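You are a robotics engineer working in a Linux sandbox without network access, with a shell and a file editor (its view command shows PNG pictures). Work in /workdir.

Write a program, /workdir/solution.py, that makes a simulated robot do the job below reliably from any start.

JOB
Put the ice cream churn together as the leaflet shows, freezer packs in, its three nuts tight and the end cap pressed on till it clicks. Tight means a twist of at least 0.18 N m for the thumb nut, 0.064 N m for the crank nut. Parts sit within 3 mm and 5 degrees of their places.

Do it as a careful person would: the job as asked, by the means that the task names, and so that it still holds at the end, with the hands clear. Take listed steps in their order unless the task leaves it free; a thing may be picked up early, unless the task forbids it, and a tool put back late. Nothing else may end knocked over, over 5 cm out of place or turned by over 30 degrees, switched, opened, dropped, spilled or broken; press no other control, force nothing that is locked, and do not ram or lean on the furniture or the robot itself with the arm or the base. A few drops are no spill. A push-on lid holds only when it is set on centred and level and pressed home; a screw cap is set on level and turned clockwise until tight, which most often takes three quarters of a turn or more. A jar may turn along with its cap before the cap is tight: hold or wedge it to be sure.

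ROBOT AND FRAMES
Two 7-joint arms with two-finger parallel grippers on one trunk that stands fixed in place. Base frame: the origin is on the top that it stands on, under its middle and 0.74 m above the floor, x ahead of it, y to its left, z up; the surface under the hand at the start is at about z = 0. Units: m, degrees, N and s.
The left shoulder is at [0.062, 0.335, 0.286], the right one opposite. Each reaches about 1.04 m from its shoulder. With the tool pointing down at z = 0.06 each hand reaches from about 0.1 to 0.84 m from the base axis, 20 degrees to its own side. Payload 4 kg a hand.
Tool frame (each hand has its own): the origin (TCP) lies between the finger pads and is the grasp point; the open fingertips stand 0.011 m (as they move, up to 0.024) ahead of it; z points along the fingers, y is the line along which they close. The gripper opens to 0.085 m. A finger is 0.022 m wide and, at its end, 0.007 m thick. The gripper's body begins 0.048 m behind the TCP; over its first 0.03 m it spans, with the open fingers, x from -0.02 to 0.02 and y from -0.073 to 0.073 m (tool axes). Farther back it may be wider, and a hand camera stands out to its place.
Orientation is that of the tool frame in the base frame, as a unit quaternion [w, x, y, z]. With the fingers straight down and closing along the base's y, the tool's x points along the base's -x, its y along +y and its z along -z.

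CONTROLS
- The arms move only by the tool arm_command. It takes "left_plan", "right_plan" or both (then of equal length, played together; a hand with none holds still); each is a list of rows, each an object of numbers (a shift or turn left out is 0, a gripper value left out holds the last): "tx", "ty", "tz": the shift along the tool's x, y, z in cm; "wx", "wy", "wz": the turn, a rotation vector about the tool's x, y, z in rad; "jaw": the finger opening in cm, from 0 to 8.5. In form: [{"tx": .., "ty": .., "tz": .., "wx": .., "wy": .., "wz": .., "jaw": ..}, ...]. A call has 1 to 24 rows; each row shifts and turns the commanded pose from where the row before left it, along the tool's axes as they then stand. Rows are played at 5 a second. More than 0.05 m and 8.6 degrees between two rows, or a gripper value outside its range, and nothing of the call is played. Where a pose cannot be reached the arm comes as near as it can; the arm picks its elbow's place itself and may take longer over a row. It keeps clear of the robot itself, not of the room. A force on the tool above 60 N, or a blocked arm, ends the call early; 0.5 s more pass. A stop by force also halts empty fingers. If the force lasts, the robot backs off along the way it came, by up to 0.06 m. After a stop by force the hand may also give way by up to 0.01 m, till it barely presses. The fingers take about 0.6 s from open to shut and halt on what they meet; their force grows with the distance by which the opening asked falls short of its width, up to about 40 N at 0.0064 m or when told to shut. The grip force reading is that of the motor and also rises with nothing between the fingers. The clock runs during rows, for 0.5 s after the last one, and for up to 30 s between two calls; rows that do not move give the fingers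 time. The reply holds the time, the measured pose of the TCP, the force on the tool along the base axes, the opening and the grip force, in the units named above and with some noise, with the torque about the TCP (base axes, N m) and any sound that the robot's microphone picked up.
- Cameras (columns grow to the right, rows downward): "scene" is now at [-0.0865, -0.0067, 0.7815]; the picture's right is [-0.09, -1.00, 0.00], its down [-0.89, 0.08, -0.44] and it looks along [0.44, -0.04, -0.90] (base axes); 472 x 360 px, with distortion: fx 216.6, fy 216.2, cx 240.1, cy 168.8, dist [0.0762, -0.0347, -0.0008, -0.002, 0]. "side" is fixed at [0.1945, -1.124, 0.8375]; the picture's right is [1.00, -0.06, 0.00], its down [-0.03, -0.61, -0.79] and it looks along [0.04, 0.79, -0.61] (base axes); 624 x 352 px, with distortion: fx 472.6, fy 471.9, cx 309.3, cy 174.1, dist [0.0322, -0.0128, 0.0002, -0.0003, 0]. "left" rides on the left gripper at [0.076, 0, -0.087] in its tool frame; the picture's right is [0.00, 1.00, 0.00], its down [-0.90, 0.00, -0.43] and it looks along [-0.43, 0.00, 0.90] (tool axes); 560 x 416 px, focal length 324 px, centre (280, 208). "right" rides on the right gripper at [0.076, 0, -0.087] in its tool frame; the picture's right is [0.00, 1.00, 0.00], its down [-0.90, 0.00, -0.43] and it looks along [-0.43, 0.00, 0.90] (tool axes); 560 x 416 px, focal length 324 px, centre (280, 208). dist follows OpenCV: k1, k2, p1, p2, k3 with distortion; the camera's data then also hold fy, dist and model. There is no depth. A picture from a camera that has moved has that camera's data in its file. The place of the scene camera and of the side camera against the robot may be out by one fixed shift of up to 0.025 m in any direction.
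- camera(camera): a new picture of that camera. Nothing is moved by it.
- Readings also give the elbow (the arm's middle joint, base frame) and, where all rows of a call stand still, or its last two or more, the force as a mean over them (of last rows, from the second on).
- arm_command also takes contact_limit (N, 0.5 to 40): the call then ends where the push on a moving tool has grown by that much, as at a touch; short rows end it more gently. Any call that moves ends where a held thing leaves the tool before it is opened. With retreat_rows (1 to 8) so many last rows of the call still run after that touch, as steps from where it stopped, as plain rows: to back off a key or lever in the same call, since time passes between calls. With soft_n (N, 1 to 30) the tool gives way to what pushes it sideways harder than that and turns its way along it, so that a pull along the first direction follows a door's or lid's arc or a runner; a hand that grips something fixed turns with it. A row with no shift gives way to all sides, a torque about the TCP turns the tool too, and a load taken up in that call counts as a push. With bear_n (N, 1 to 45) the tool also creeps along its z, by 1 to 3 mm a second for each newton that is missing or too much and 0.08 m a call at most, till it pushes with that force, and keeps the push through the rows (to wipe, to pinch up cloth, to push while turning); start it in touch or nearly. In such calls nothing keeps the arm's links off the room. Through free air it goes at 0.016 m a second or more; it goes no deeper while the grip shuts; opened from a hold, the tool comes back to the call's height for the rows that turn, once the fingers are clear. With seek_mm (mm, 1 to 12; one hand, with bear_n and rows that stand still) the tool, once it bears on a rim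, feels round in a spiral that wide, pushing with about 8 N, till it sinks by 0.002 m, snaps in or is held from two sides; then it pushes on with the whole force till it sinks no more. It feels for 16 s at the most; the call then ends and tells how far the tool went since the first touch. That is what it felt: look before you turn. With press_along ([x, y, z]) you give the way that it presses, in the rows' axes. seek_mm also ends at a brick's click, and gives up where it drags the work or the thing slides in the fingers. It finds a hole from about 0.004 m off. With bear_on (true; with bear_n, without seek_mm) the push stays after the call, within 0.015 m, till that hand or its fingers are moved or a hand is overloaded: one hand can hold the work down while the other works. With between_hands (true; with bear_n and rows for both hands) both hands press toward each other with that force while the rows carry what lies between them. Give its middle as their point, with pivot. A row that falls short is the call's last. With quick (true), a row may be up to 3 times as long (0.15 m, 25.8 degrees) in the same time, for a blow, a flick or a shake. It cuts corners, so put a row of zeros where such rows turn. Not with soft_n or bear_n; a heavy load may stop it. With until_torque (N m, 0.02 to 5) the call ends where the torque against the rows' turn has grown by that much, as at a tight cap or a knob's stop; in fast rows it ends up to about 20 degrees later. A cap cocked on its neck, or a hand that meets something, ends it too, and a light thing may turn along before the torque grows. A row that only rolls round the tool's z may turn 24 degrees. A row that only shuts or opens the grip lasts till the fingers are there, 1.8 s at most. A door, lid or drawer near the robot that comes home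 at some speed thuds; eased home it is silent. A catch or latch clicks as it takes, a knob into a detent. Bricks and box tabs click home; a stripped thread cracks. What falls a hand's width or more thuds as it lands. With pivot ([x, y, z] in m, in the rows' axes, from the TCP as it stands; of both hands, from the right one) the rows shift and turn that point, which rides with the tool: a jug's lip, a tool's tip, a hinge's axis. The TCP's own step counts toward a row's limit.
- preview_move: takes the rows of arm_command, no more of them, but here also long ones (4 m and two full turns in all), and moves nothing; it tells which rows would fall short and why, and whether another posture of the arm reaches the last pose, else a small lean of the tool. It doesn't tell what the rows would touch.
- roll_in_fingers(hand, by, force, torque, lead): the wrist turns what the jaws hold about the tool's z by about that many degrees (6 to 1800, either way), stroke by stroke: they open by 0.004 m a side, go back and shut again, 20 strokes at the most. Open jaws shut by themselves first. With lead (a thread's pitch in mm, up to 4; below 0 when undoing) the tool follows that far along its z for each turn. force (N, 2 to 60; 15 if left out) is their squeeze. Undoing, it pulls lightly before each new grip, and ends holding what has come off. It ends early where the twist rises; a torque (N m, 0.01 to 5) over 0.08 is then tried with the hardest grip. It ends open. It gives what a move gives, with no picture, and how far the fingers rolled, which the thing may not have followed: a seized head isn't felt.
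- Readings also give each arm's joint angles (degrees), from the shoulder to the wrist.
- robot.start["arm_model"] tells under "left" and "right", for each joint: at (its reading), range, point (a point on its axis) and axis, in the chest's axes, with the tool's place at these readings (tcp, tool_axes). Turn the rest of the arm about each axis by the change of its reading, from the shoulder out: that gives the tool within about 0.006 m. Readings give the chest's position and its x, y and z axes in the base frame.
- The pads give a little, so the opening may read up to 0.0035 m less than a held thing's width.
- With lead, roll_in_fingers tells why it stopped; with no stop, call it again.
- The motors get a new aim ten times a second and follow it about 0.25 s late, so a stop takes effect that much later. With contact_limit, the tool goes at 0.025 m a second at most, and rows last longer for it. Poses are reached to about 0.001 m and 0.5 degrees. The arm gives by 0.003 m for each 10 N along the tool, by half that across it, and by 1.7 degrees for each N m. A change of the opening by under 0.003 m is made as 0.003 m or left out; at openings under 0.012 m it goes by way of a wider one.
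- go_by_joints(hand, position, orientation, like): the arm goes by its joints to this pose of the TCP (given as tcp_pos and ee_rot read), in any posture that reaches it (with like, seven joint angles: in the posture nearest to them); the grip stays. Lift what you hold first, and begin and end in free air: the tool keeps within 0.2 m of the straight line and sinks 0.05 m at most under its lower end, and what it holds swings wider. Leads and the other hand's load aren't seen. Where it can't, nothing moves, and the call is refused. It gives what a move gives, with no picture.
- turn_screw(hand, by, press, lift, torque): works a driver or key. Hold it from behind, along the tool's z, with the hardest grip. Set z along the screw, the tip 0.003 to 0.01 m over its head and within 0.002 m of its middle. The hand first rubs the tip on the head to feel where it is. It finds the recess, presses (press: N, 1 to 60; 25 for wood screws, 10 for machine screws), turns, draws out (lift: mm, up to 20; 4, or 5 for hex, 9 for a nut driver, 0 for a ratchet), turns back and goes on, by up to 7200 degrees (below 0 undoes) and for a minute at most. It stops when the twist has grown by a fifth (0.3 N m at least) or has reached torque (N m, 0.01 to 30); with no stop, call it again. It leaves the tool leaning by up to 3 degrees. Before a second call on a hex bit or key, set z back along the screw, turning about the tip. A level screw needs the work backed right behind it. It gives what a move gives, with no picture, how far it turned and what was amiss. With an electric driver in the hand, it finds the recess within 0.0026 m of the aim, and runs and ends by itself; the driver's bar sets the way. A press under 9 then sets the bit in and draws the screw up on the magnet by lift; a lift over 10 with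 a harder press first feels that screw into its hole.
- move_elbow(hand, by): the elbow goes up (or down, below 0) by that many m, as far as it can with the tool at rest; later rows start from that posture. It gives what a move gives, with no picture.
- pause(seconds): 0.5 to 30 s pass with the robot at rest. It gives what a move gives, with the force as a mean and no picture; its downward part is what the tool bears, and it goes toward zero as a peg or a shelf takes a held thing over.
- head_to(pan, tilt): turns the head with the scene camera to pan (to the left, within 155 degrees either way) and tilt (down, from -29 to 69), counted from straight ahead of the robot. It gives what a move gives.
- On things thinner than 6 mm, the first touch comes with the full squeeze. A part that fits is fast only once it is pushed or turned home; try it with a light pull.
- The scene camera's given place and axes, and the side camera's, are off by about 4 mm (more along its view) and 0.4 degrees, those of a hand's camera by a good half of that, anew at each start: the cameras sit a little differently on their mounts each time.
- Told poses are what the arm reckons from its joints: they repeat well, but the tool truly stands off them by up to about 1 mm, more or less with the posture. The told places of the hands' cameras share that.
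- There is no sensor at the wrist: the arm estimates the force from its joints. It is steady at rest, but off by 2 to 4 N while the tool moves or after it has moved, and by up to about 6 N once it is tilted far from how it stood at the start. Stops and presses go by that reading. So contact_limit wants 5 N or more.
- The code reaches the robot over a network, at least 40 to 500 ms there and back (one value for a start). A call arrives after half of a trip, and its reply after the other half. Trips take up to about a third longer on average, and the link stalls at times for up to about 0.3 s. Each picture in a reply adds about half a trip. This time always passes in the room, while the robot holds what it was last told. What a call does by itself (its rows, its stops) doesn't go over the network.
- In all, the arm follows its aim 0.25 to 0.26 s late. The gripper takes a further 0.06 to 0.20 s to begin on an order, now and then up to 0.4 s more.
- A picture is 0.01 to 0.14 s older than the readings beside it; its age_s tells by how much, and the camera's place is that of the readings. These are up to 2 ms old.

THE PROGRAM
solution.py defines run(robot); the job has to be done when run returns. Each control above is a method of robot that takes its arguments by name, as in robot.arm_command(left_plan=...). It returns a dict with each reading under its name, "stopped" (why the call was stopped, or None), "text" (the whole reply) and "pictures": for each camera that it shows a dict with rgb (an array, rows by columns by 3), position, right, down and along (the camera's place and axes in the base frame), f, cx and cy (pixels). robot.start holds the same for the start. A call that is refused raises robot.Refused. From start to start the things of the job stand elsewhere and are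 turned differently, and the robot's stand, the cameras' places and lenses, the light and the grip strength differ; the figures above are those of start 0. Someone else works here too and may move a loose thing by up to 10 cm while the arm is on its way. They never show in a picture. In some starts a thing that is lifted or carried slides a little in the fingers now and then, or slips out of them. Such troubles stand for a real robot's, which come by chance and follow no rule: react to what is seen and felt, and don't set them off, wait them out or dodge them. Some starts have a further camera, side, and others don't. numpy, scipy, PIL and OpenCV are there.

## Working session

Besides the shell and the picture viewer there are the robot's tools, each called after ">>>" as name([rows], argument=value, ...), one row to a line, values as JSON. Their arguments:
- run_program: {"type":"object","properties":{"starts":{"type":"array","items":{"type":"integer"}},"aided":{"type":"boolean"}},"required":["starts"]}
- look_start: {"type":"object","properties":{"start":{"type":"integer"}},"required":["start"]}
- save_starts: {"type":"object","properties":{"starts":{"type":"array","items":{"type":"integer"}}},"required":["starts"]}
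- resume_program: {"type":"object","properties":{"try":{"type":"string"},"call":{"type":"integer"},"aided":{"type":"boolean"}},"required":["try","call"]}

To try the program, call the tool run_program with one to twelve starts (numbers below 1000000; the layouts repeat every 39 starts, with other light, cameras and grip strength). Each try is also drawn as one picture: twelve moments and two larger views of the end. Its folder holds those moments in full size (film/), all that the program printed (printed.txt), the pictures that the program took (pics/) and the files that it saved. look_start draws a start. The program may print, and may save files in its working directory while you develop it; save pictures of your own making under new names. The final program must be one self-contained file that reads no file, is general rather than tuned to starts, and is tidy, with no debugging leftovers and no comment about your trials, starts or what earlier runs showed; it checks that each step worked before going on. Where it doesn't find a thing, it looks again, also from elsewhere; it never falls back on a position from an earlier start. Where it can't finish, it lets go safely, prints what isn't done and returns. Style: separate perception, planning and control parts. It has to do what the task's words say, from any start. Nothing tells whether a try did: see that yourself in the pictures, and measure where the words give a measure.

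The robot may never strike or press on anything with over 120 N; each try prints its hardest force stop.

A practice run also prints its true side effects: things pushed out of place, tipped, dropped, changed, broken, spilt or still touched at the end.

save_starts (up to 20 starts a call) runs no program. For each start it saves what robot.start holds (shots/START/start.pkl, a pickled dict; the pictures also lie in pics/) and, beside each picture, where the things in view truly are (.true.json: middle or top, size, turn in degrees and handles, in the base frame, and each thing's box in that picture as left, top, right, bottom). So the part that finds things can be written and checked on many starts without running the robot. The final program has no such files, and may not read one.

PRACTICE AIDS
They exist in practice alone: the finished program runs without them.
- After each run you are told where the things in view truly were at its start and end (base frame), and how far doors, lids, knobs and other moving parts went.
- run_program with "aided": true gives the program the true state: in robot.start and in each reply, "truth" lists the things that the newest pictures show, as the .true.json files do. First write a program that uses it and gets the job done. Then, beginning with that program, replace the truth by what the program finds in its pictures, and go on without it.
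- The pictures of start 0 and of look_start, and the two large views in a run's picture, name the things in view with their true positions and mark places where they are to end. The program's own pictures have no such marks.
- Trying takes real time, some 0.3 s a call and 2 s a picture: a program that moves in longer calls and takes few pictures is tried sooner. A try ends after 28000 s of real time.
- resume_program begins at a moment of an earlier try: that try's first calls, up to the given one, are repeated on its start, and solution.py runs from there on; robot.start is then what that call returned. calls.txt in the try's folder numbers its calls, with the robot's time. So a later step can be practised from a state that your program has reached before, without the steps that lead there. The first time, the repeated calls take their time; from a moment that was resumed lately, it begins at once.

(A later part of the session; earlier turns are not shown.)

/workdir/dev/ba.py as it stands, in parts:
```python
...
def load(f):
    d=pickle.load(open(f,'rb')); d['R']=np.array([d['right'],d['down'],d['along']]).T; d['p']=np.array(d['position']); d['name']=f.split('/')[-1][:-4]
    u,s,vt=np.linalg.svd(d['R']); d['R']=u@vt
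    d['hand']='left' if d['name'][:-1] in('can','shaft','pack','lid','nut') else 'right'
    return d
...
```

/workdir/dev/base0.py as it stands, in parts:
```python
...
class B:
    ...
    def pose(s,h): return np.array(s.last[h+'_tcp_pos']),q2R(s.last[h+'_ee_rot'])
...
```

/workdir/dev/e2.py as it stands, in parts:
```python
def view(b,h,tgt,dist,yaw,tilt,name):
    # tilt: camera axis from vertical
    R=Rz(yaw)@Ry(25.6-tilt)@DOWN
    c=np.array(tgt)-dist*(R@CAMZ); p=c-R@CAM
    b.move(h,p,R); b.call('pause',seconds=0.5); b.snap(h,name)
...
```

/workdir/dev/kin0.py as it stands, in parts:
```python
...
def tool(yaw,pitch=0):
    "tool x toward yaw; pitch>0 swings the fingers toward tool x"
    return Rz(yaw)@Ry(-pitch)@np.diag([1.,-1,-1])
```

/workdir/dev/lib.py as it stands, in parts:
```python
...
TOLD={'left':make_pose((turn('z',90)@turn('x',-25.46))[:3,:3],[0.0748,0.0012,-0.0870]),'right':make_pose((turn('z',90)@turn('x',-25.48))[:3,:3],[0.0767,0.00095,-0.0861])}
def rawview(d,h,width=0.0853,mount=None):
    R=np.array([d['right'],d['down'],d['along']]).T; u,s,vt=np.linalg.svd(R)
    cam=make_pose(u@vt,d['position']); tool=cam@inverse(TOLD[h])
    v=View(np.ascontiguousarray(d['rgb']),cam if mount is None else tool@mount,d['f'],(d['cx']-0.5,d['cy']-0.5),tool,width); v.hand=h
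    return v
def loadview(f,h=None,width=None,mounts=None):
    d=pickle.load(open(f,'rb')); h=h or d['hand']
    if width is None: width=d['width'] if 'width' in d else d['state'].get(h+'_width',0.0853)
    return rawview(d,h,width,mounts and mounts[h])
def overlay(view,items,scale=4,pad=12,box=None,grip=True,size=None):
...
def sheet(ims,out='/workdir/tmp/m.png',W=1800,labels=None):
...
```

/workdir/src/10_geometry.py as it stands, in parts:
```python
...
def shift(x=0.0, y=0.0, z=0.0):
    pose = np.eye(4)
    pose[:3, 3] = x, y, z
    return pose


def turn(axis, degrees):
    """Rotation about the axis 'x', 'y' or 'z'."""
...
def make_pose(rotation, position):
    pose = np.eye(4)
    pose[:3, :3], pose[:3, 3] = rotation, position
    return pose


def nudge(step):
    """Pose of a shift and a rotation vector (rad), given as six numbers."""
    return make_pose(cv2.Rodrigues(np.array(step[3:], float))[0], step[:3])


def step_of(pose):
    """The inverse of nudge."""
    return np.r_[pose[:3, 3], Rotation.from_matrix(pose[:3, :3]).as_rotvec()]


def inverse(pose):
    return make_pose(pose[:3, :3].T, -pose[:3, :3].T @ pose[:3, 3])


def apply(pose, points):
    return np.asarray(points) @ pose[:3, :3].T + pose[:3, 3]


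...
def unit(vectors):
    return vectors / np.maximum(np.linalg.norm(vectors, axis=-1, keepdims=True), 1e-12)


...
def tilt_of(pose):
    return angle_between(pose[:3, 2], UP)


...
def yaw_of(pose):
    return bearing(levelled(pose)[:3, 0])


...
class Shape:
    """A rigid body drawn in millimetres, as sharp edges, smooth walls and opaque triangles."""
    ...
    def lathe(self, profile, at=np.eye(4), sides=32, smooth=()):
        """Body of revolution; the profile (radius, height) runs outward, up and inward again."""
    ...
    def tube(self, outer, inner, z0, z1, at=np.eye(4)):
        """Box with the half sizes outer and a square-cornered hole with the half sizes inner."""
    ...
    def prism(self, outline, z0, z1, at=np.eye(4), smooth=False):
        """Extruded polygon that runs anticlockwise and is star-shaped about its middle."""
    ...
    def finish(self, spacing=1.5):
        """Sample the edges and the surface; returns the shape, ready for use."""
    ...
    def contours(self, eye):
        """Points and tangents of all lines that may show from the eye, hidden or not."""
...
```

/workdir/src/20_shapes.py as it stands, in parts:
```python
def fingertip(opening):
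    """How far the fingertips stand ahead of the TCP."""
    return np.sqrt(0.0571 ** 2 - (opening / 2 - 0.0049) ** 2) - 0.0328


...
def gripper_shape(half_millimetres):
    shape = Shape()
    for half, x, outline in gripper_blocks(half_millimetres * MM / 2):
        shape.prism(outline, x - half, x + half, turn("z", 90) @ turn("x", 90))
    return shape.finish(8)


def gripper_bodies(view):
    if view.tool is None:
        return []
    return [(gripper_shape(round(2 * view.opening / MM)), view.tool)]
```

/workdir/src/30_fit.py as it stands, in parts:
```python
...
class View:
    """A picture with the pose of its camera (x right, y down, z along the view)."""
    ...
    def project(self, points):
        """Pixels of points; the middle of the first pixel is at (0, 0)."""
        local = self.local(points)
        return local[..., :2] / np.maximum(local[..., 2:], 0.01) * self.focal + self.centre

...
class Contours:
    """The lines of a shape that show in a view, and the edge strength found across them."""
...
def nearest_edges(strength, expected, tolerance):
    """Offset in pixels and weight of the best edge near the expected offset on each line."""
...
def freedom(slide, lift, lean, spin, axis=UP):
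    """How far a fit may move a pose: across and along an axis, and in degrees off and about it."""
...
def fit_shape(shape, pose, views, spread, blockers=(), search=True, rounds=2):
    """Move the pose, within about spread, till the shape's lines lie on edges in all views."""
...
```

View /workdir/tmp/m.png

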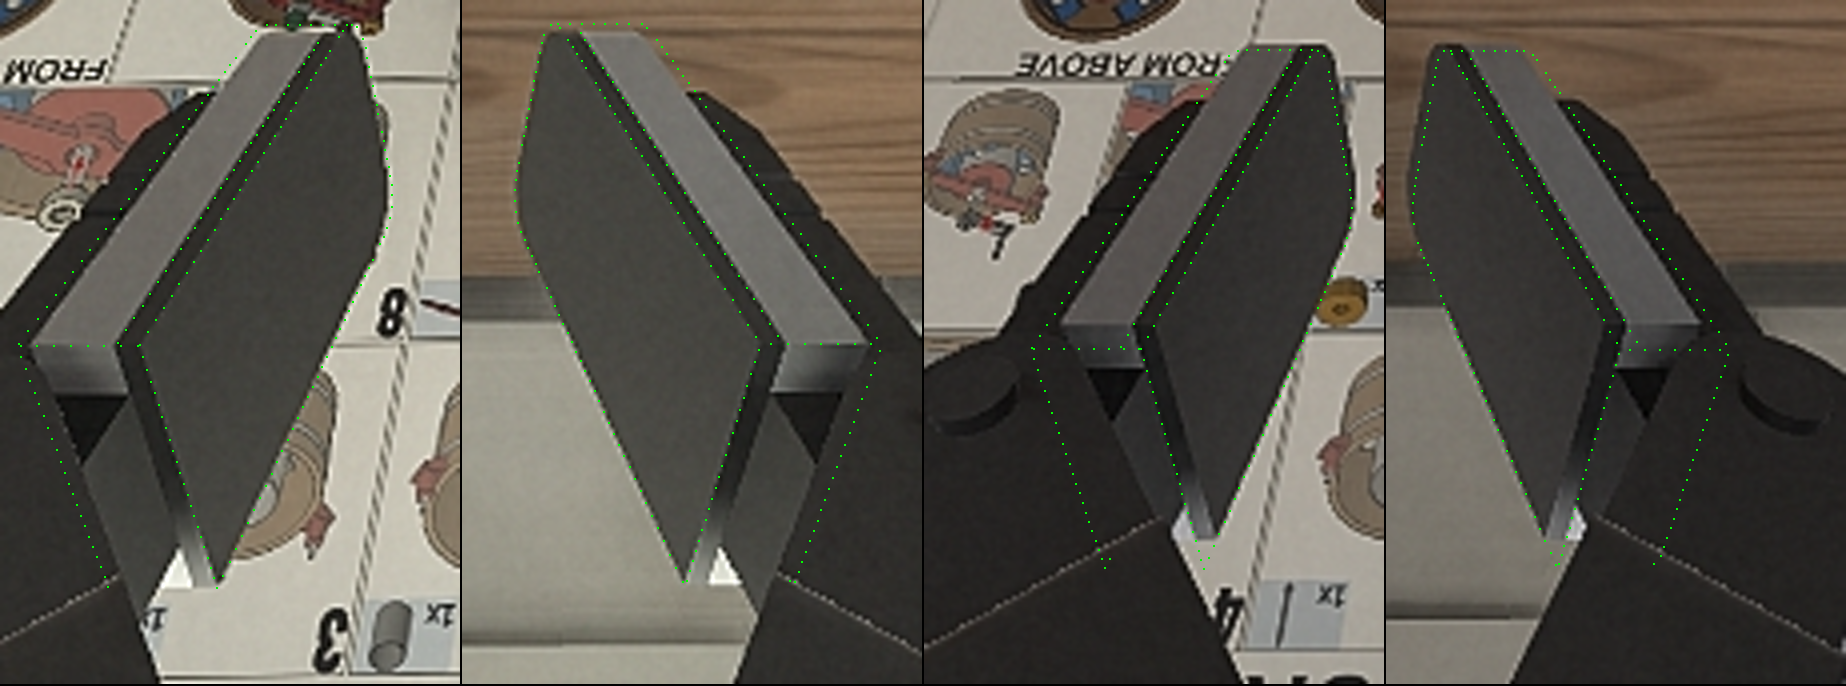

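```bash
cd /workdir/dev; cat > pfit.py <<'E'
from lib import *
from scipy.optimize import least_squares
def matches(shape,pose,view,blockers=(),tol=1.2,grip=True):
    c=Contours(shape,pose,view,list(blockers)+(gripper_bodies(view) if grip else []),4,700)
    if len(c.pixels)==0: return None
    off,w=nearest_edges(c.strength,np.zeros(len(c.pixels)),tol)
    ok=w>0.05
    return dict(px=(c.pixels+off[:,None]*c.normals)[ok],n=c.normals[ok],w=w[ok],p=apply(inverse(pose),c.points)[ok])
def resid(shape,pose,view,m):
    pts,tan=shape.contours(apply(inverse(pose),view.eye))
    _,i=cKDTree(pts).query(m['p']); p=apply(pose,pts[i]); t=tan[i]@pose[:3,:3].T
    u=view.project(p); a=unit(view.project(p+1e-4*t)-u); n=a[:,::-1]*[-1,1]; n*=np.sign((n*m['n']).sum(1))[:,None]
    return ((m['px']-u)*n).sum(1)*np.sqrt(m['w'])
def pfit(make,P,free,insts,rounds=4,tols=(2,1.4,1,0.8),prior=1.5,verbose=True):
    """insts: list of dict(pose,views,spread,[blockers]); make(P,view)->Shape"""
    P=dict(P)
    for r in range(rounds):
        cache={}
        def sh(Q,v,key):
            k=(key,round(v.opening,4) if getattr(make,'perview',0) else 0)
            if k not in cache: cache[k]=make(Q,v) if getattr(make,'perview',0) else make(Q)
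            return cache[k]
        H=np.eye(len(free))/prior**2*1.0; g=np.zeros(len(free)); keep=[]; allr=[]
        for I in insts:
            Jp=[];Jx=[];R=[]
            for v in I['views']:
                s0=sh(P,v,''); m=matches(s0,I['pose'],v,I.get('blockers',()),tols[min(r,len(tols)-1)],I.get('grip',True))
                if m is None or len(m['w'])<5: continue
                r0=resid(s0,I['pose'],v,m); R.append(r0)
                Jp.append(np.array([np.clip((resid(sh({**P,k:P[k]+0.05},v,k),I['pose'],v,m)-r0)/0.05,-8,8) for k in free]).T.reshape(len(r0),-1))
                piv=shift(*apply(I['pose'],s0.middle))
                Jx.append(np.array([(resid(s0,piv@nudge(I['spread'][:,k]*0.02)@inverse(piv)@I['pose'],v,m)-r0)/0.02 for k in range(6)]).T)
            if not R: continue
            R=np.concatenate(R);Jp=np.concatenate(Jp);Jx=np.concatenate(Jx); allr.append(R)
            w=1/(1+(R/0.7)**2); I.setdefault('tot',np.zeros(6))
            A=(Jx.T*w)@Jx+np.eye(6); Bm=(Jx.T*w)@Jp; b=(Jx.T*w)@R+I['tot']
            H+=(Jp.T*w)@Jp-Bm.T@np.linalg.solve(A,Bm); g+=(Jp.T*w)@R-Bm.T@np.linalg.solve(A,b); keep.append((I,A,Bm,b,piv))
        dp=-np.linalg.solve(H,g) if len(free) else np.zeros(0)
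        for k,d in zip(free,dp): P[k]=round(float(P[k]+d),2)
        for I,A,Bm,b,piv in keep:
            dx=-np.linalg.solve(A,b+Bm@dp); I['tot']=I['tot']+dx; I['pose']=piv@nudge(I['spread']@dx)@inverse(piv)@I['pose']
    if verbose: print('rms',np.sqrt((np.concatenate(allr)**2).mean()).round(3),{k:(P[k],round(float(s),2)) for k,s in zip(free,np.sqrt(np.diag(np.linalg.inv(H))))})
    return P
def desc(T): return f"{(T[:3,3]*1000).round(1)} tilt {tilt_of(T):.1f} yaw {yaw_of(T):.1f}"
E
cat > padfit.py <<'E'
from pfit import *
def pads(P,v):
    opening=v.opening
    s=Shape(); a=opening/2/MM+P['da']; tip=fingertip(opening)/MM+P.get('dz%d'%round(opening*1000),0); r=P['r']; hw=P['hw']; L=P['L']
    arc=[(hw-r+r*np.cos(t),tip-r+r*np.sin(t)) for t in np.linspace(0,np.pi/2,4)]
    out=[(-hw,tip-L),(hw,tip-L)]+arc+[(-x,z) for x,z in arc[::-1]]+[(-hw,tip-L)]
    for sg in(1,-1):
        y=sg*a; y1=sg*(a+P['rub']); y2=sg*(a+P['t'])
        L3=[((x0,y,z0),(x1,y,z1)) for (x0,z0),(x1,z1) in zip(out,out[1:])]
        L3+=[((hw,y1,tip-L),(hw,y1,tip-r)),((hw,y2,tip-L),(hw,y2,tip-r)),((hw,y1,tip-L),(hw,y2,tip-L)),((hw-0.2*r,y1,tip-0.4*r+P['tt']),(hw-0.2*r,y2,tip-0.4*r+P['tt']))]
        s.edges+=list(np.array(L3)*MM)
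    s.triangles=[np.array([[0,0,0],[0,0,1e-4],[1e-4,0,0]])+[0,0,0.0]]
    s=s.finish(0.7); s.middle=np.array([0.076,0,-0.087]); s.radius=0.03
    return s
pads.perview=True
P=dict(da=-0.15,r=3.5,hw=11,L=37.5,t=6.6,rub=1.4,tt=0,dz54=0,dz28=0,dz10=0)
if __name__=='__main__':
    insts=[]
    for s in range(39):
        d=pickle.load(open(f'/workdir/shots/{s}/start.pkl','rb'))
        for h in('left','right'):
            v=rawview(d['pictures'][h],h); v.camera=TOLD[h]; v.tool=None
            sp=freedom(.002,.002,.25,.25); f=fit_shape(pads(P,v),np.eye(4),[v],sp*1.3)
            insts.append(dict(pose=f.pose,views=[v],spread=sp,grip=False,sup=f.support,h=h,tot=np.r_[f.pose[:3,3]/0.002,0,0,0]))
    print(np.sort([i['sup'] for i in insts]).round(2))
    P=pfit(pads,P,['da','r','hw','L','t','rub','tt'],insts,rounds=4)
    for h in('left','right'):
        S=[]
        for I in insts:
            if I['h']!=h: continue
            v=I['views'][0]; f=fit_shape(pads(P,v),np.eye(4),[v],sp*1.3); M=inverse(f.pose)@TOLD[h]
            S.append(np.r_[M[:3,3]*1000,np.degrees(step_of(f.pose)[3:]),f.support])
        S=np.array(S); print(h,S.mean(0).round(2),S.std(0).round(2),S[:,-1].min(),S[0].round(2))
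    I=insts[0]
    for w,n in((0.0543,54),(0.0284,28),(0.0105,10)):
        v=loadview(f'/workdir/runs/006_start0/own{n}.pkl','left',w); v.camera=TOLD['left']; v.tool=None
        f=fit_shape(pads(P,v),I['pose'],[v],freedom(.001,.001,.01,.01)); print(n,(f.pose[:3,3]-I['pose'][:3,3])*1000,f.support)
    v=I['views'][0]
    sheet([overlay(v,[(pads(P,v),I['pose'])],4,box=np.array(b),grip=False) for b in([65,245,180,416],[380,245,495,416])])
E
python padfit.py
```

```text
[0.55 0.68 0.69 0.7  0.7  0.71 0.71 0.71 0.72 0.72 0.72 0.72 0.73 0.73 0.74 0.74 0.74 0.74 0.75 0.75 0.75 0.75 0.75 0.76 0.76 0.76 0.77 0.77 0.77 0.77 0.77 0.77 0.77
 0.77 0.77 0.78 0.78 0.78 0.78 0.78 0.78 0.78 0.78 0.79 0.79 0.79 0.79 0.79 0.8  0.8  0.8  0.8  0.8  0.8  0.81 0.81 0.81 0.81 0.81 0.82 0.82 0.82 0.82 0.82 0.82 0.82
 0.82 0.82 0.83 0.84 0.84 0.84 0.84 0.85 0.85 0.86 0.86 0.87]
rms 0.166 {'da': (0.09, 0.02), 'r': (4.48, 0.08), 'hw': (10.95, 0.01), 'L': (37.39, 0.01), 't': (6.68, 0.01), 'rub': (1.52, 0.01), 'tt': (-0.1, 0.06)}
left [ 75.83   0.01 -87.69   0.02   0.01  -0.02   0.83] [2.   1.34 3.06 0.09 0.06 0.09 0.05] 0.7094373575258069 [ 78.5    0.41 -93.64  -0.01   0.07  -0.04   0.9 ]
right [ 75.49   0.03 -87.48  -0.03   0.05  -0.02   0.81] [1.56 0.99 2.19 0.08 0.05 0.09 0.04] 0.7281709102711783 [ 73.84  -1.53 -90.14   0.12   0.14  -0.15   0.82]
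54 [-0.0982  0.017  -0.3551] 0.8695220299100931
28 [-0.3656  0.0111 -0.2239] 0.8892604173049601
10 [-0.9062 -0.0026  0.4392] 0.846568981579264
```

```bash
cd /workdir/dev; sed -i 's/(opening \/ 2 - 0.0049)/(opening \/ 2 - 0.0056)/' ../src/20_shapes.py; sed -i "s/^P=dict(da.*/P=dict(da=0.0,r=4.5,hw=11,L=37.45,t=6.68,rub=1.5,tt=-0.1)/" padfit.py; cat > data.py <<'E'
from pfit import *
import padfit
def mount(views):
    vs=[]
    for v in views:
        u=View(v.rgb,TOLD[v.hand],v.focal,v.centre,None,v.opening); vs.append(u)
    f=fit_shape(padfit.pads(padfit.P,vs[0]),np.eye(4),vs,freedom(.003,.004,.3,.3))
    return inverse(f.pose)@TOLD[views[0].hand]
def mounts(s):
    d=pickle.load(open(f'/workdir/shots/{s}/start.pkl','rb'))
    return {h:mount([rawview(d['pictures'][h],h)]) for h in('left','right')}
M0=mounts(0); M2=mounts(2)
def V5(n): return loadview(f'/workdir/runs/005_start0/{n}.pkl','left' if n[:-1] in('can','shaft','pack','lid','nut') else 'right',0.0853,M0)
def V8(n): return loadview(f'/workdir/runs/008_start2/{n}.pkl',mounts=M2)
def at(x,y,z,yaw=0): return shift(x,y,z)@turn('z',yaw)
E
cat > m1.py <<'E'
from data import *
def tub(P):
    s=Shape().lathe([(0,0),(P['Rb'],0),(P['R'],P['H']),(P['Ri'],P['H']),(P['Rf'],P['F']),(0,P['F'])],sides=64)
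    s.lathe([(P['ro'],P['F']),(P['ro'],P['rh']),(P['ri'],P['rh']),(P['ri'],P['F'])],sides=48,smooth=(0,3))
    for a in (45,135,225,315):
        s.tube((P['sox'],P['soy']),(P['six'],P['siy']),P['F'],P['sh'],turn('z',a)@shift(P['sr']))
    for a in (0,180):
        T=turn('z',a)@shift(P['d'])
        s.lathe([(0,P['lz']),(P['pr'],P['lz']),(P['pr'],P['pz']),(0,P['pz'])],T)
        s.lathe([(P['tr'],P['pz']),(P['tr'],P['tz']-1),(P['tr']-1,P['tz']),(0,P['tz'])],T,smooth=(1,))
        s.prism([(89,P['lz0']),(P['lx'],P['lz']-P['lt']),(P['lx'],P['lz']),(89,P['lz'])],-P['ly'],P['ly'],turn('z',a)@turn('x',90))
    return s.finish(1.5)
P=dict(Rb=88,R=90.3,H=128.7,Ri=82,Rf=80,F=8,ro=48.9,ri=45.3,rh=20,sox=14,soy=30.5,six=11.5,siy=28,sh=35,sr=64,d=104,lz=122,pr=9,pz=148,tr=3,tz=168,lz0=95,lx=116,lt=4,ly=12)
vs=[V5(n) for n in('tub0','tub1','tub2','tub3','tub4','stud')]
I=dict(pose=at(.268,-.034,0,13),views=vs,spread=freedom(.002,.0001,.01,1))
I['pose']=fit_shape(tub(P),I['pose'],vs,I['spread']).pose
if len(sys.argv)>1: P.update(eval(sys.argv[1]))
P=pfit(tub,P,list(P),[I],rounds=6,tols=(2.5,2.5,2,1.4,1,.8),prior=3); print(P,desc(I['pose']))
sh=tub(P)
sheet([overlay(v,[(sh,I['pose'])],size=620) for v in vs],W=1900)
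E
python m1.py
```

```text
rms 0.402 {'Rb': (85.41, 0.15), 'R': (92.73, 0.06), 'H': (126.15, 0.11), 'Ri': (83.67, 0.05), 'Rf': (80.72, 0.12), 'F': (8.07, 0.03), 'ro': (48.78, 0.07), 'ri': (43.35, 0.08), 'rh': (21.42, 0.22), 'sox': (13.15, 0.01), 'soy': (30.54, 0.03), 'six': (12.59, 0.04), 'siy': (28.28, 0.04), 'sh': (34.91, 0.03), 'sr': (62.62, 0.04), 'd': (103.99, 0.07), 'lz': (125.48, 0.18), 'pr': (9.14, 0.05), 'pz': (149.52, 0.17), 'tr': (2.8, 0.05), 'tz': (168.62, 0.28), 'lz0': (95.77, 0.29), 'lx': (115.22, 0.16), 'lt': (4.58, 0.71), 'ly': (12.8, 0.08)}
{'Rb': 85.41, 'R': 92.73, 'H': 126.15, 'Ri': 83.67, 'Rf': 80.72, 'F': 8.07, 'ro': 48.78, 'ri': 43.35, 'rh': 21.42, 'sox': 13.15, 'soy': 30.54, 'six': 12.59, 'siy': 28.28, 'sh': 34.91, 'sr': 62.62, 'd': 103.99, 'lz': 125.48, 'pr': 9.14, 'pz': 149.52, 'tr': 2.8, 'tz': 168.62, 'lz0': 95.77, 'lx': 115.22, 'lt': 4.58, 'ly': 12.8} [268.  -34.5  -0.2] tilt 0.0 yaw 12.7
```

View /workdir/tmp/m.png

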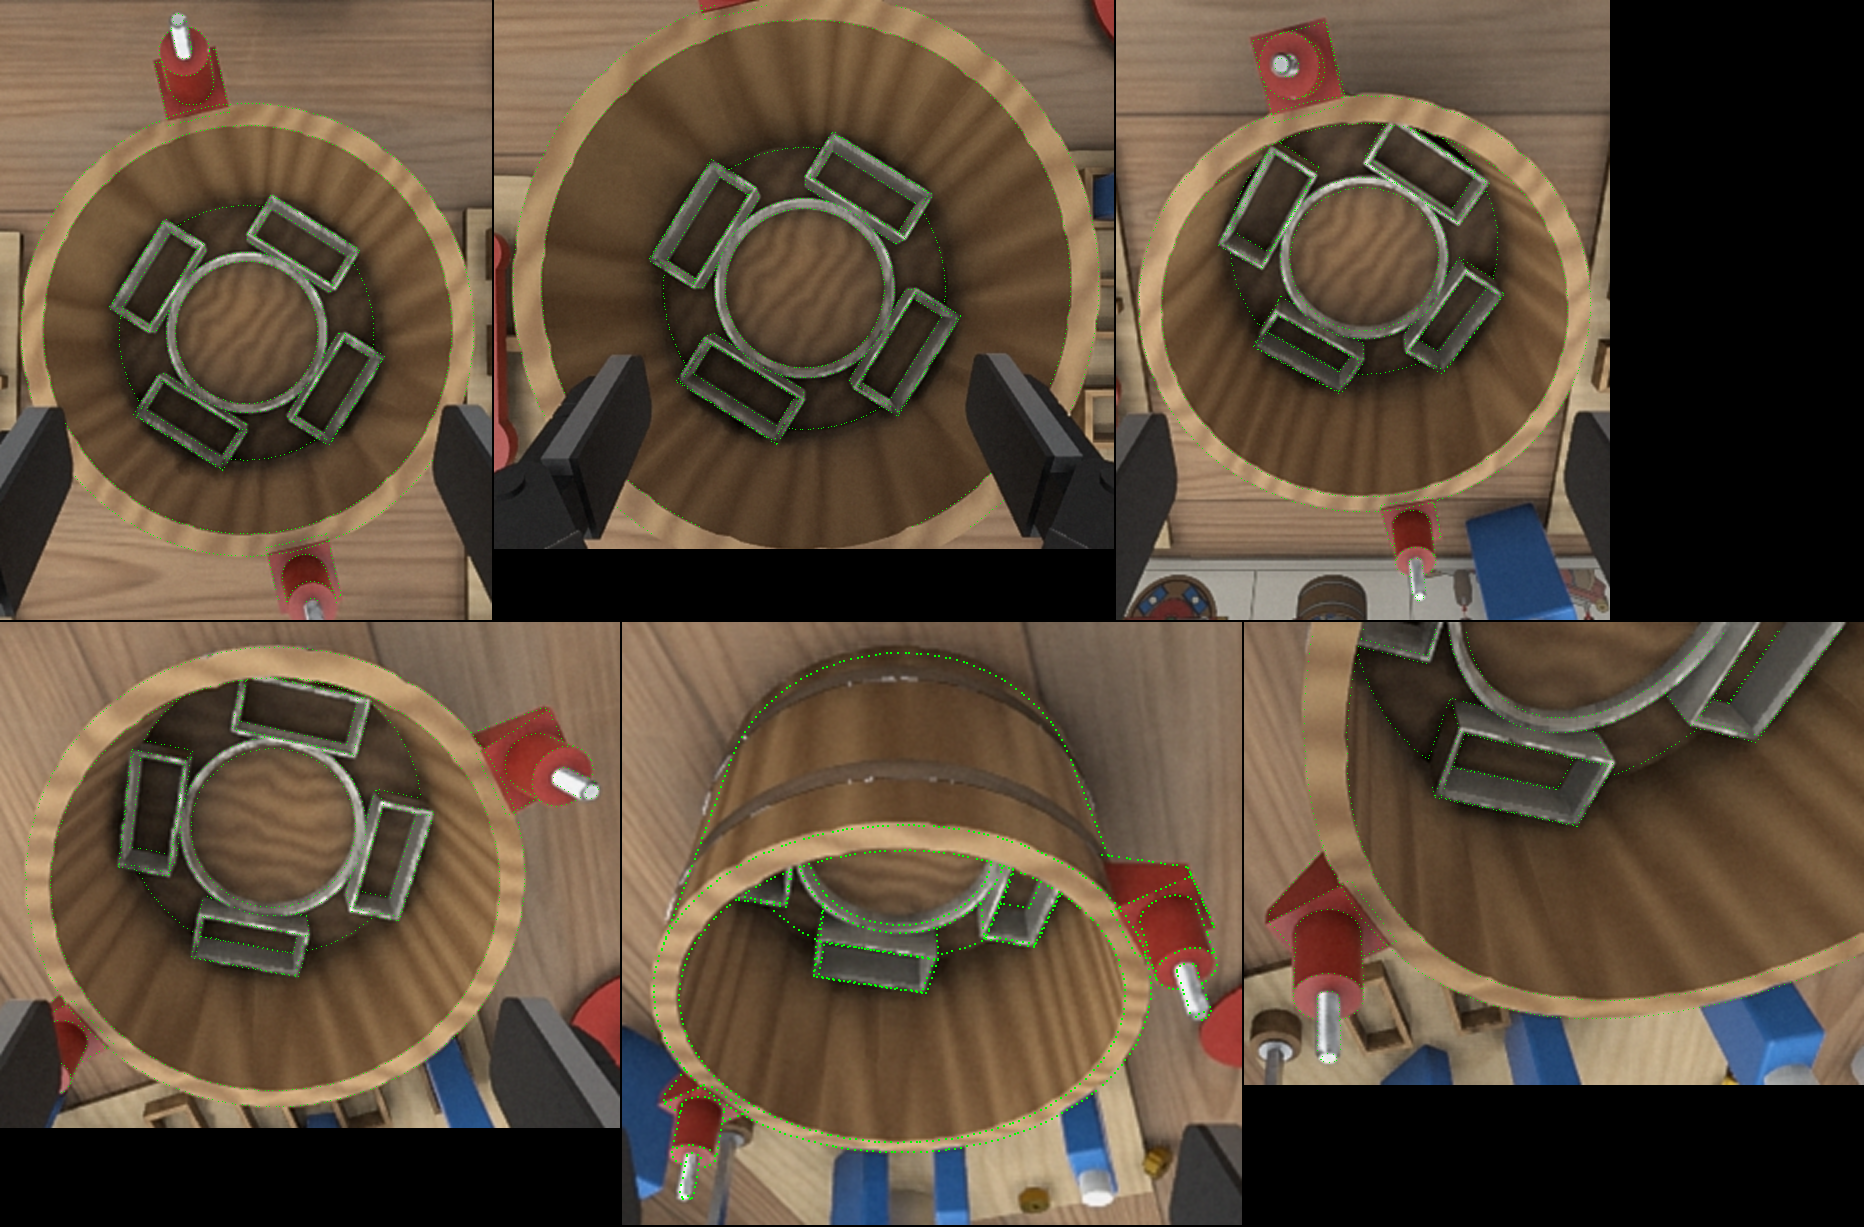

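```bash
cd /workdir/dev; cat > m2.py <<'E'
from data import *
def free(T,views,t=.002,z=.0001,lean=.01,spin=2): return dict(pose=T,views=views,spread=freedom(t,z,lean,spin))
def held(name,obj,yaw=0):
    pre=V8(name+'_held'); rel=inverse(pre.tool)@obj
    out=[]
    h2=V8(name+'_held2'); out.append(free(h2.tool@rel,[h2],.001,.001,1,1))
    st=pickle.load(open(f'/workdir/runs/008_start2/{name}_side.pkl','rb')); 
    for k in('_side','_under'):
        st=pickle.load(open(f'/workdir/runs/008_start2/{name}{k}.pkl','rb'))['state']; h=pre.hand; q=st[h+'_ee_rot']
        T=make_pose(Rotation.from_quat(q[1:]+q[:1]).as_matrix(),st[h+'_tcp_pos'])
        v=V8(name+k); d=free(T@rel,[v],.0012,.0012,1,1); d['blockers']=[(gripper_shape(round(2000*st[h+'_width'])),T)]; out.append(d)
    return out
ims=[];labels=[]
def do(name,make,P,insts,fixed=(),show=3,size=300):
    if len(sys.argv)>1 and name not in sys.argv[1:]: return
    for I in insts: I['pose']=fit_shape(make(P),I['pose'],I['views'],I['spread'],I.get('blockers',())).pose
    print(name,end=' ')
    P=pfit(make,P,[k for k in P if k not in fixed],insts,rounds=6,tols=(2.5,2.5,2,1.4,1,.8),prior=2,verbose=False); print(P,desc(insts[0]['pose']))
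    sh=make(P); l=[(I['pose'],v) for I in insts for v in I['views']]
    for T,v in (l if show>=len(l) else l[:1]+l[-show+1:]): ims.append(overlay(v,[(sh,T)],size=size,pad=6)); labels.append(name)
def can(P): return Shape().lathe([(0,0),(P['R']-1,0),(P['R'],1),(P['R'],P['H']),(P['Ri'],P['H']),(P['Ri'],P['F']),(0,P['F'])],sides=48,smooth=(1,5)).lathe([(P['so'],P['F']),(P['so'],P['sh']),(P['si'],P['sh']),(P['si'],P['F'])],smooth=(0,)).finish(1.2)
def shaft(P): return Shape().lathe([(0,0),(P['pr']-1,0),(P['pr'],1.5),(P['pr'],P['c0'])],smooth=(2,3)).lathe([(0,P['c0']),(10,P['c0']),(10,P['c1']),(0,P['c1'])]).box((4,4),P['c1'],P['sq']).lathe([(P['tr'],P['sq']),(P['tr'],179),(P['tr']-1,180),(0,180)],smooth=(0,1)).finish(.7)
def paddle(P):
    s=Shape().tube((P['o'],P['o']),(P['i'],P['i']),0,P['H'])
    for a in(0,90,180,270): s.box(((P['R']-P['o'])/2,P['t']),P['z0'],P['z1'],turn('z',a)@shift((P['R']+P['o'])/2))
    return s.finish(.8)
def lid(P): return Shape().lathe([(P['h'],P['u']),(P['si'],P['u']),(P['si'],0),(P['so']-P['ch'],0),(P['so'],P['ch']),(P['so'],P['d0']),(P['R'],P['d0']),(P['R'],P['d1']),(P['b'],P['d1']),(P['b'],P['H']),(P['h2'],P['H']),(P['h'],P['H']-1),(P['h'],P['u'])],sides=48,smooth=(12,)).finish(1)
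def pack(P):
    s=Shape(); r=P['r']; a,b,H=P['a'],P['b'],P['H']
    s.box((a-r*.3,b-r*.3),r*.3,H-r*.3); s.edges=[]
    c=np.array([(x,y,z) for x in(-a+r,a-r) for y in(-b+r,b-r) for z in(r,H-r)])*MM
    s.walls+=[(p,q,r*MM,r*MM) for p,q in itertools.combinations(c,2) if (abs(p-q)>1e-6).sum()==1]
    return s.lathe([(P['c'],H),(P['c'],110-P['cc']),(P['c']-P['cc'],110),(0,110)],smooth=(1,)).finish(1)
def bridge(P):
    s=Shape(); d=P['d']; a0=np.arcsin(P['w0']/P['Rc']); a1=np.arcsin(P['w1']/P['Re'])
    q=[(d+P['Re']*np.cos(t),P['Re']*np.sin(t)) for t in np.linspace(0.1,np.pi-a1,10)]+[(P['Rc']*np.cos(t),P['Rc']*np.sin(t)) for t in np.linspace(a0,np.pi/2-.1,5)]
    h=q+[(-x,y) for x,y in q[::-1]]; s.prism(h+[(x,-y) for x,y in h[::-1]],0,P['H'],smooth=True)
    for x,r in((0,P['hc']),(d,P['he']),(-d,P['he'])): s.lathe([(r,P['H'])],shift(x))
    return s.finish(1)
def nut(P): return Shape().lathe([(P['h'],0),(P['b'],0),(P['b'],P['z']),(P['R'],P['z']),(P['R'],P['H']),(P['h'],P['H']),(P['h'],0)],smooth=(6,)).finish(.7)
def grip(P): return Shape().lathe([(P['h'],0),(P['r0'],0),(P['r1'],P['z1']),(P['r2'],P['z2']),(P['r3'],45),(P['h2'],45),(P['h'],44),(P['h'],0)],smooth=(2,3,7)).finish(.7)
def crank(P):
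    s=Shape().tube((P['o'],P['o']),(P['i'],P['i']),0,P['H']).box(((P['L']-P['o'])/2,P['w']),P['z0'],P['z1'],shift((P['L']+P['o'])/2))
    return s.lathe([(P['r'],P['z1']),(P['r'],P['T']-1),(P['r']-1,P['T']),(0,P['T'])],shift(P['d']),smooth=(1,)).finish(.8)
def dome(P): return Shape().lathe([(0,0),(P['R'],0),(P['R'],P['z']),(P['r'],P['H']),(0,P['H'])]).finish(.6)
if __name__=='__main__':
    do('can',can,dict(R=44,H=118,Ri=41,F=3,so=8,sh=15,si=5),[free(at(.406,.334,.008),[V5('can0')]),free(at(.424,.351,.008),[V8('can_pre'),V8('can_held')])]+held('can',at(.424,.351,.008))[:2],show=4)
    do('shaft',shaft,dict(pr=4,c0=14,c1=17,sq=170,tr=3),[free(at(.462,.15,.011),[V5('shaft1'),V5('shaft2'),V5('stud'),V5('shaft0')],lean=.3),free(at(.462,.15,.011),[V8('shaft_pre')],lean=.3)]+held('shaft',at(.462,.15,.011)),show=4)
    R5=[V5(n) for n in('paddle0','paddle1','bridge1','crank0','crank1','grip0','bush0','green0')]
    do('paddle',paddle,dict(o=8,i=5,H=28,R=38,t=1.5,z0=2,z1=20),[free(at(.35,-.306,.008,-46),R5[:6]),free(at(.25,-.304,.008,-46),[R5[6],R5[0],R5[1]])],size=400)
    do('lid',lid,dict(h=6.5,h2=7,u=6,si=37,so=40.5,ch=1.5,d0=6,R=46,d1=9,b=14,H=22),[free(at(.28,.26,.008),[V8('lid_pre'),V8('lid_held')]),free(at(.096,.175,0),[V5('lid0'),V5('lid1')])]+held('lid',at(.28,.26,.008)),show=4,size=400)
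    do('pack',pack,dict(a=27,b=10.5,H=96,r=2.5,c=8.5,cc=1),[free(at(.22,.15,.008,90),[V8('pack_pre'),V8('pack_held')]),free(at(.314,.192,.008,-105),[V5('pack0'),V5('pack1'),V5('shaft0')])]+held('pack',at(.22,.15,.008,90)))
    do('bridge',bridge,dict(d=104,Re=13,Rc=19,w0=15,w1=9,H=8,hc=9.5,he=4.5),[free(at(.353,-.211,.018,-1),[V5('bridge0'),V5('bridge1'),V5('paddle0'),V5('crank1'),V5('tub1')])],show=2,size=600)
    do('nut',nut,dict(h=3.5,b=8,z=4,R=12.7,H=14),[free(at(.285,.35,.008),[V8('nut_pre'),V8('nut_held')])]+held('nut',at(.285,.35,.008)),size=200)
    do('bush',nut,dict(h=6,b=9,z=8,R=14,H=18),[free(at(.233,-.378,.008),R5[3:]+R5[:1])],size=200,fixed=('b',))
    do('grip',grip,dict(h=5,h2=5.5,r0=9.5,r1=11.3,z1=15,r2=11.6,z2=28,r3=10),[free(at(.435,-.425,.008),R5[3:6]),free(at(.466,-.382,.008),[V8('grip_pre'),V8('grip_held')])]+held('grip',at(.466,-.382,.008)),size=250)
    do('crank',crank,dict(o=11,i=4.5,H=14,L=78,w=8,z0=0,z1=8,r=4,T=64,d=70),[free(at(.327,-.393,.008,-1)@shift(-.0335),R5[3:]+R5[:2],spin=3)],size=400,fixed=('z0',))
    def tri(px):
        A=np.zeros((3,3));b=np.zeros(3)
        for v,u in px: r=v.ray(np.array(u)); Q=np.eye(3)-np.outer(r,r); A+=Q; b+=Q@v.eye
        return np.linalg.solve(A,b)
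    g=tri([(R5[3],(357,71)),(R5[4],(380,34)),(R5[7],(259,190))]); c=tri([(R5[3],(193,117)),(R5[4],(181,102)),(R5[7],(62,247))]); print(g,c)
    do('green',dome,dict(R=13,z=17,r=10.5,H=22),[free(at(g[0],g[1],.008),R5[3:],t=.003)],size=200,show=4)
    do('cap',dome,dict(R=8.5,z=10,r=6,H=13),[free(at(c[0],c[1],.008),R5[3:6]+R5[7:],t=.003)],size=200,show=4)
    sheet(ims,W=1900,labels=labels)
E
python m2.py
```

```text
can {'R': 44.09, 'H': 117.87, 'Ri': 41.7, 'F': 3.37, 'so': 7.06, 'sh': 17.21, 'si': 4.5} [405.8 334.2   8.1] tilt 0.0 yaw -0.1
shaft {'pr': 4.04, 'c0': 14.55, 'c1': 17.74, 'sq': 169.54, 'tr': 3.0} [461.8 150.2  11. ] tilt 0.2 yaw -0.9
paddle {'o': 9.08, 'i': 5.31, 'H': 28.53, 'R': 38.13, 't': 1.69, 'z0': 1.56, 'z1': 19.4} [ 350.5 -306.1    7.8] tilt 0.0 yaw -46.4
lid {'h': 6.32, 'h2': 6.91, 'u': 6.35, 'si': 36.1, 'so': 40.67, 'ch': 1.84, 'd0': 5.91, 'R': 46.17, 'd1': 9.0, 'b': 14.04, 'H': 21.91} [279.9 259.9   8. ] tilt 0.0 yaw -0.2
pack {'a': 26.82, 'b': 10.22, 'H': 95.52, 'r': 1.71, 'c': 8.44, 'cc': 0.81} [219.4 149.8   8. ] tilt 0.0 yaw 89.9
bridge {'d': 104.21, 'Re': 12.98, 'Rc': 18.9, 'w0': 12.83, 'w1': 10.05, 'H': 8.13, 'hc': 9.34, 'he': 5.07} [ 353.1 -211.1   18.2] tilt 0.0 yaw -1.3
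nut {'h': 3.71, 'b': 8.12, 'z': 3.98, 'R': 12.72, 'H': 14.21} [284.8 349.6   8. ] tilt 0.0 yaw -0.1
bush {'h': 6.04, 'b': 9, 'z': 8.24, 'R': 14.11, 'H': 17.92} [ 233.6 -378.2    8. ] tilt 0.0 yaw 0.0
grip {'h': 5.14, 'h2': 5.65, 'r0': 9.87, 'r1': 11.63, 'z1': 18.48, 'r2': 11.9, 'z2': 21.95, 'r3': 10.06} [ 436.1 -424.4    8. ] tilt 0.0 yaw 0.0
crank {'o': 11.27, 'i': 4.62, 'H': 15.5, 'L': 78.04, 'w': 7.55, 'z0': 0, 'z1': 8.73, 'r': 3.86, 'T': 64.55, 'd': 68.78} [ 292.7 -391.7    8.3] tilt 0.0 yaw -1.5
[ 0.2643 -0.468   0.0165] [ 0.3714 -0.4562  0.019 ]
green {'R': 13.01, 'z': 15.14, 'r': 10.76, 'H': 20.9} [ 267.1 -466.1    8. ] tilt 0.0 yaw 0.6
cap {'R': 8.87, 'z': 11.44, 'r': 6.07, 'H': 14.62} [ 370.9 -455.8    8. ] tilt 0.0 yaw -0.0
```

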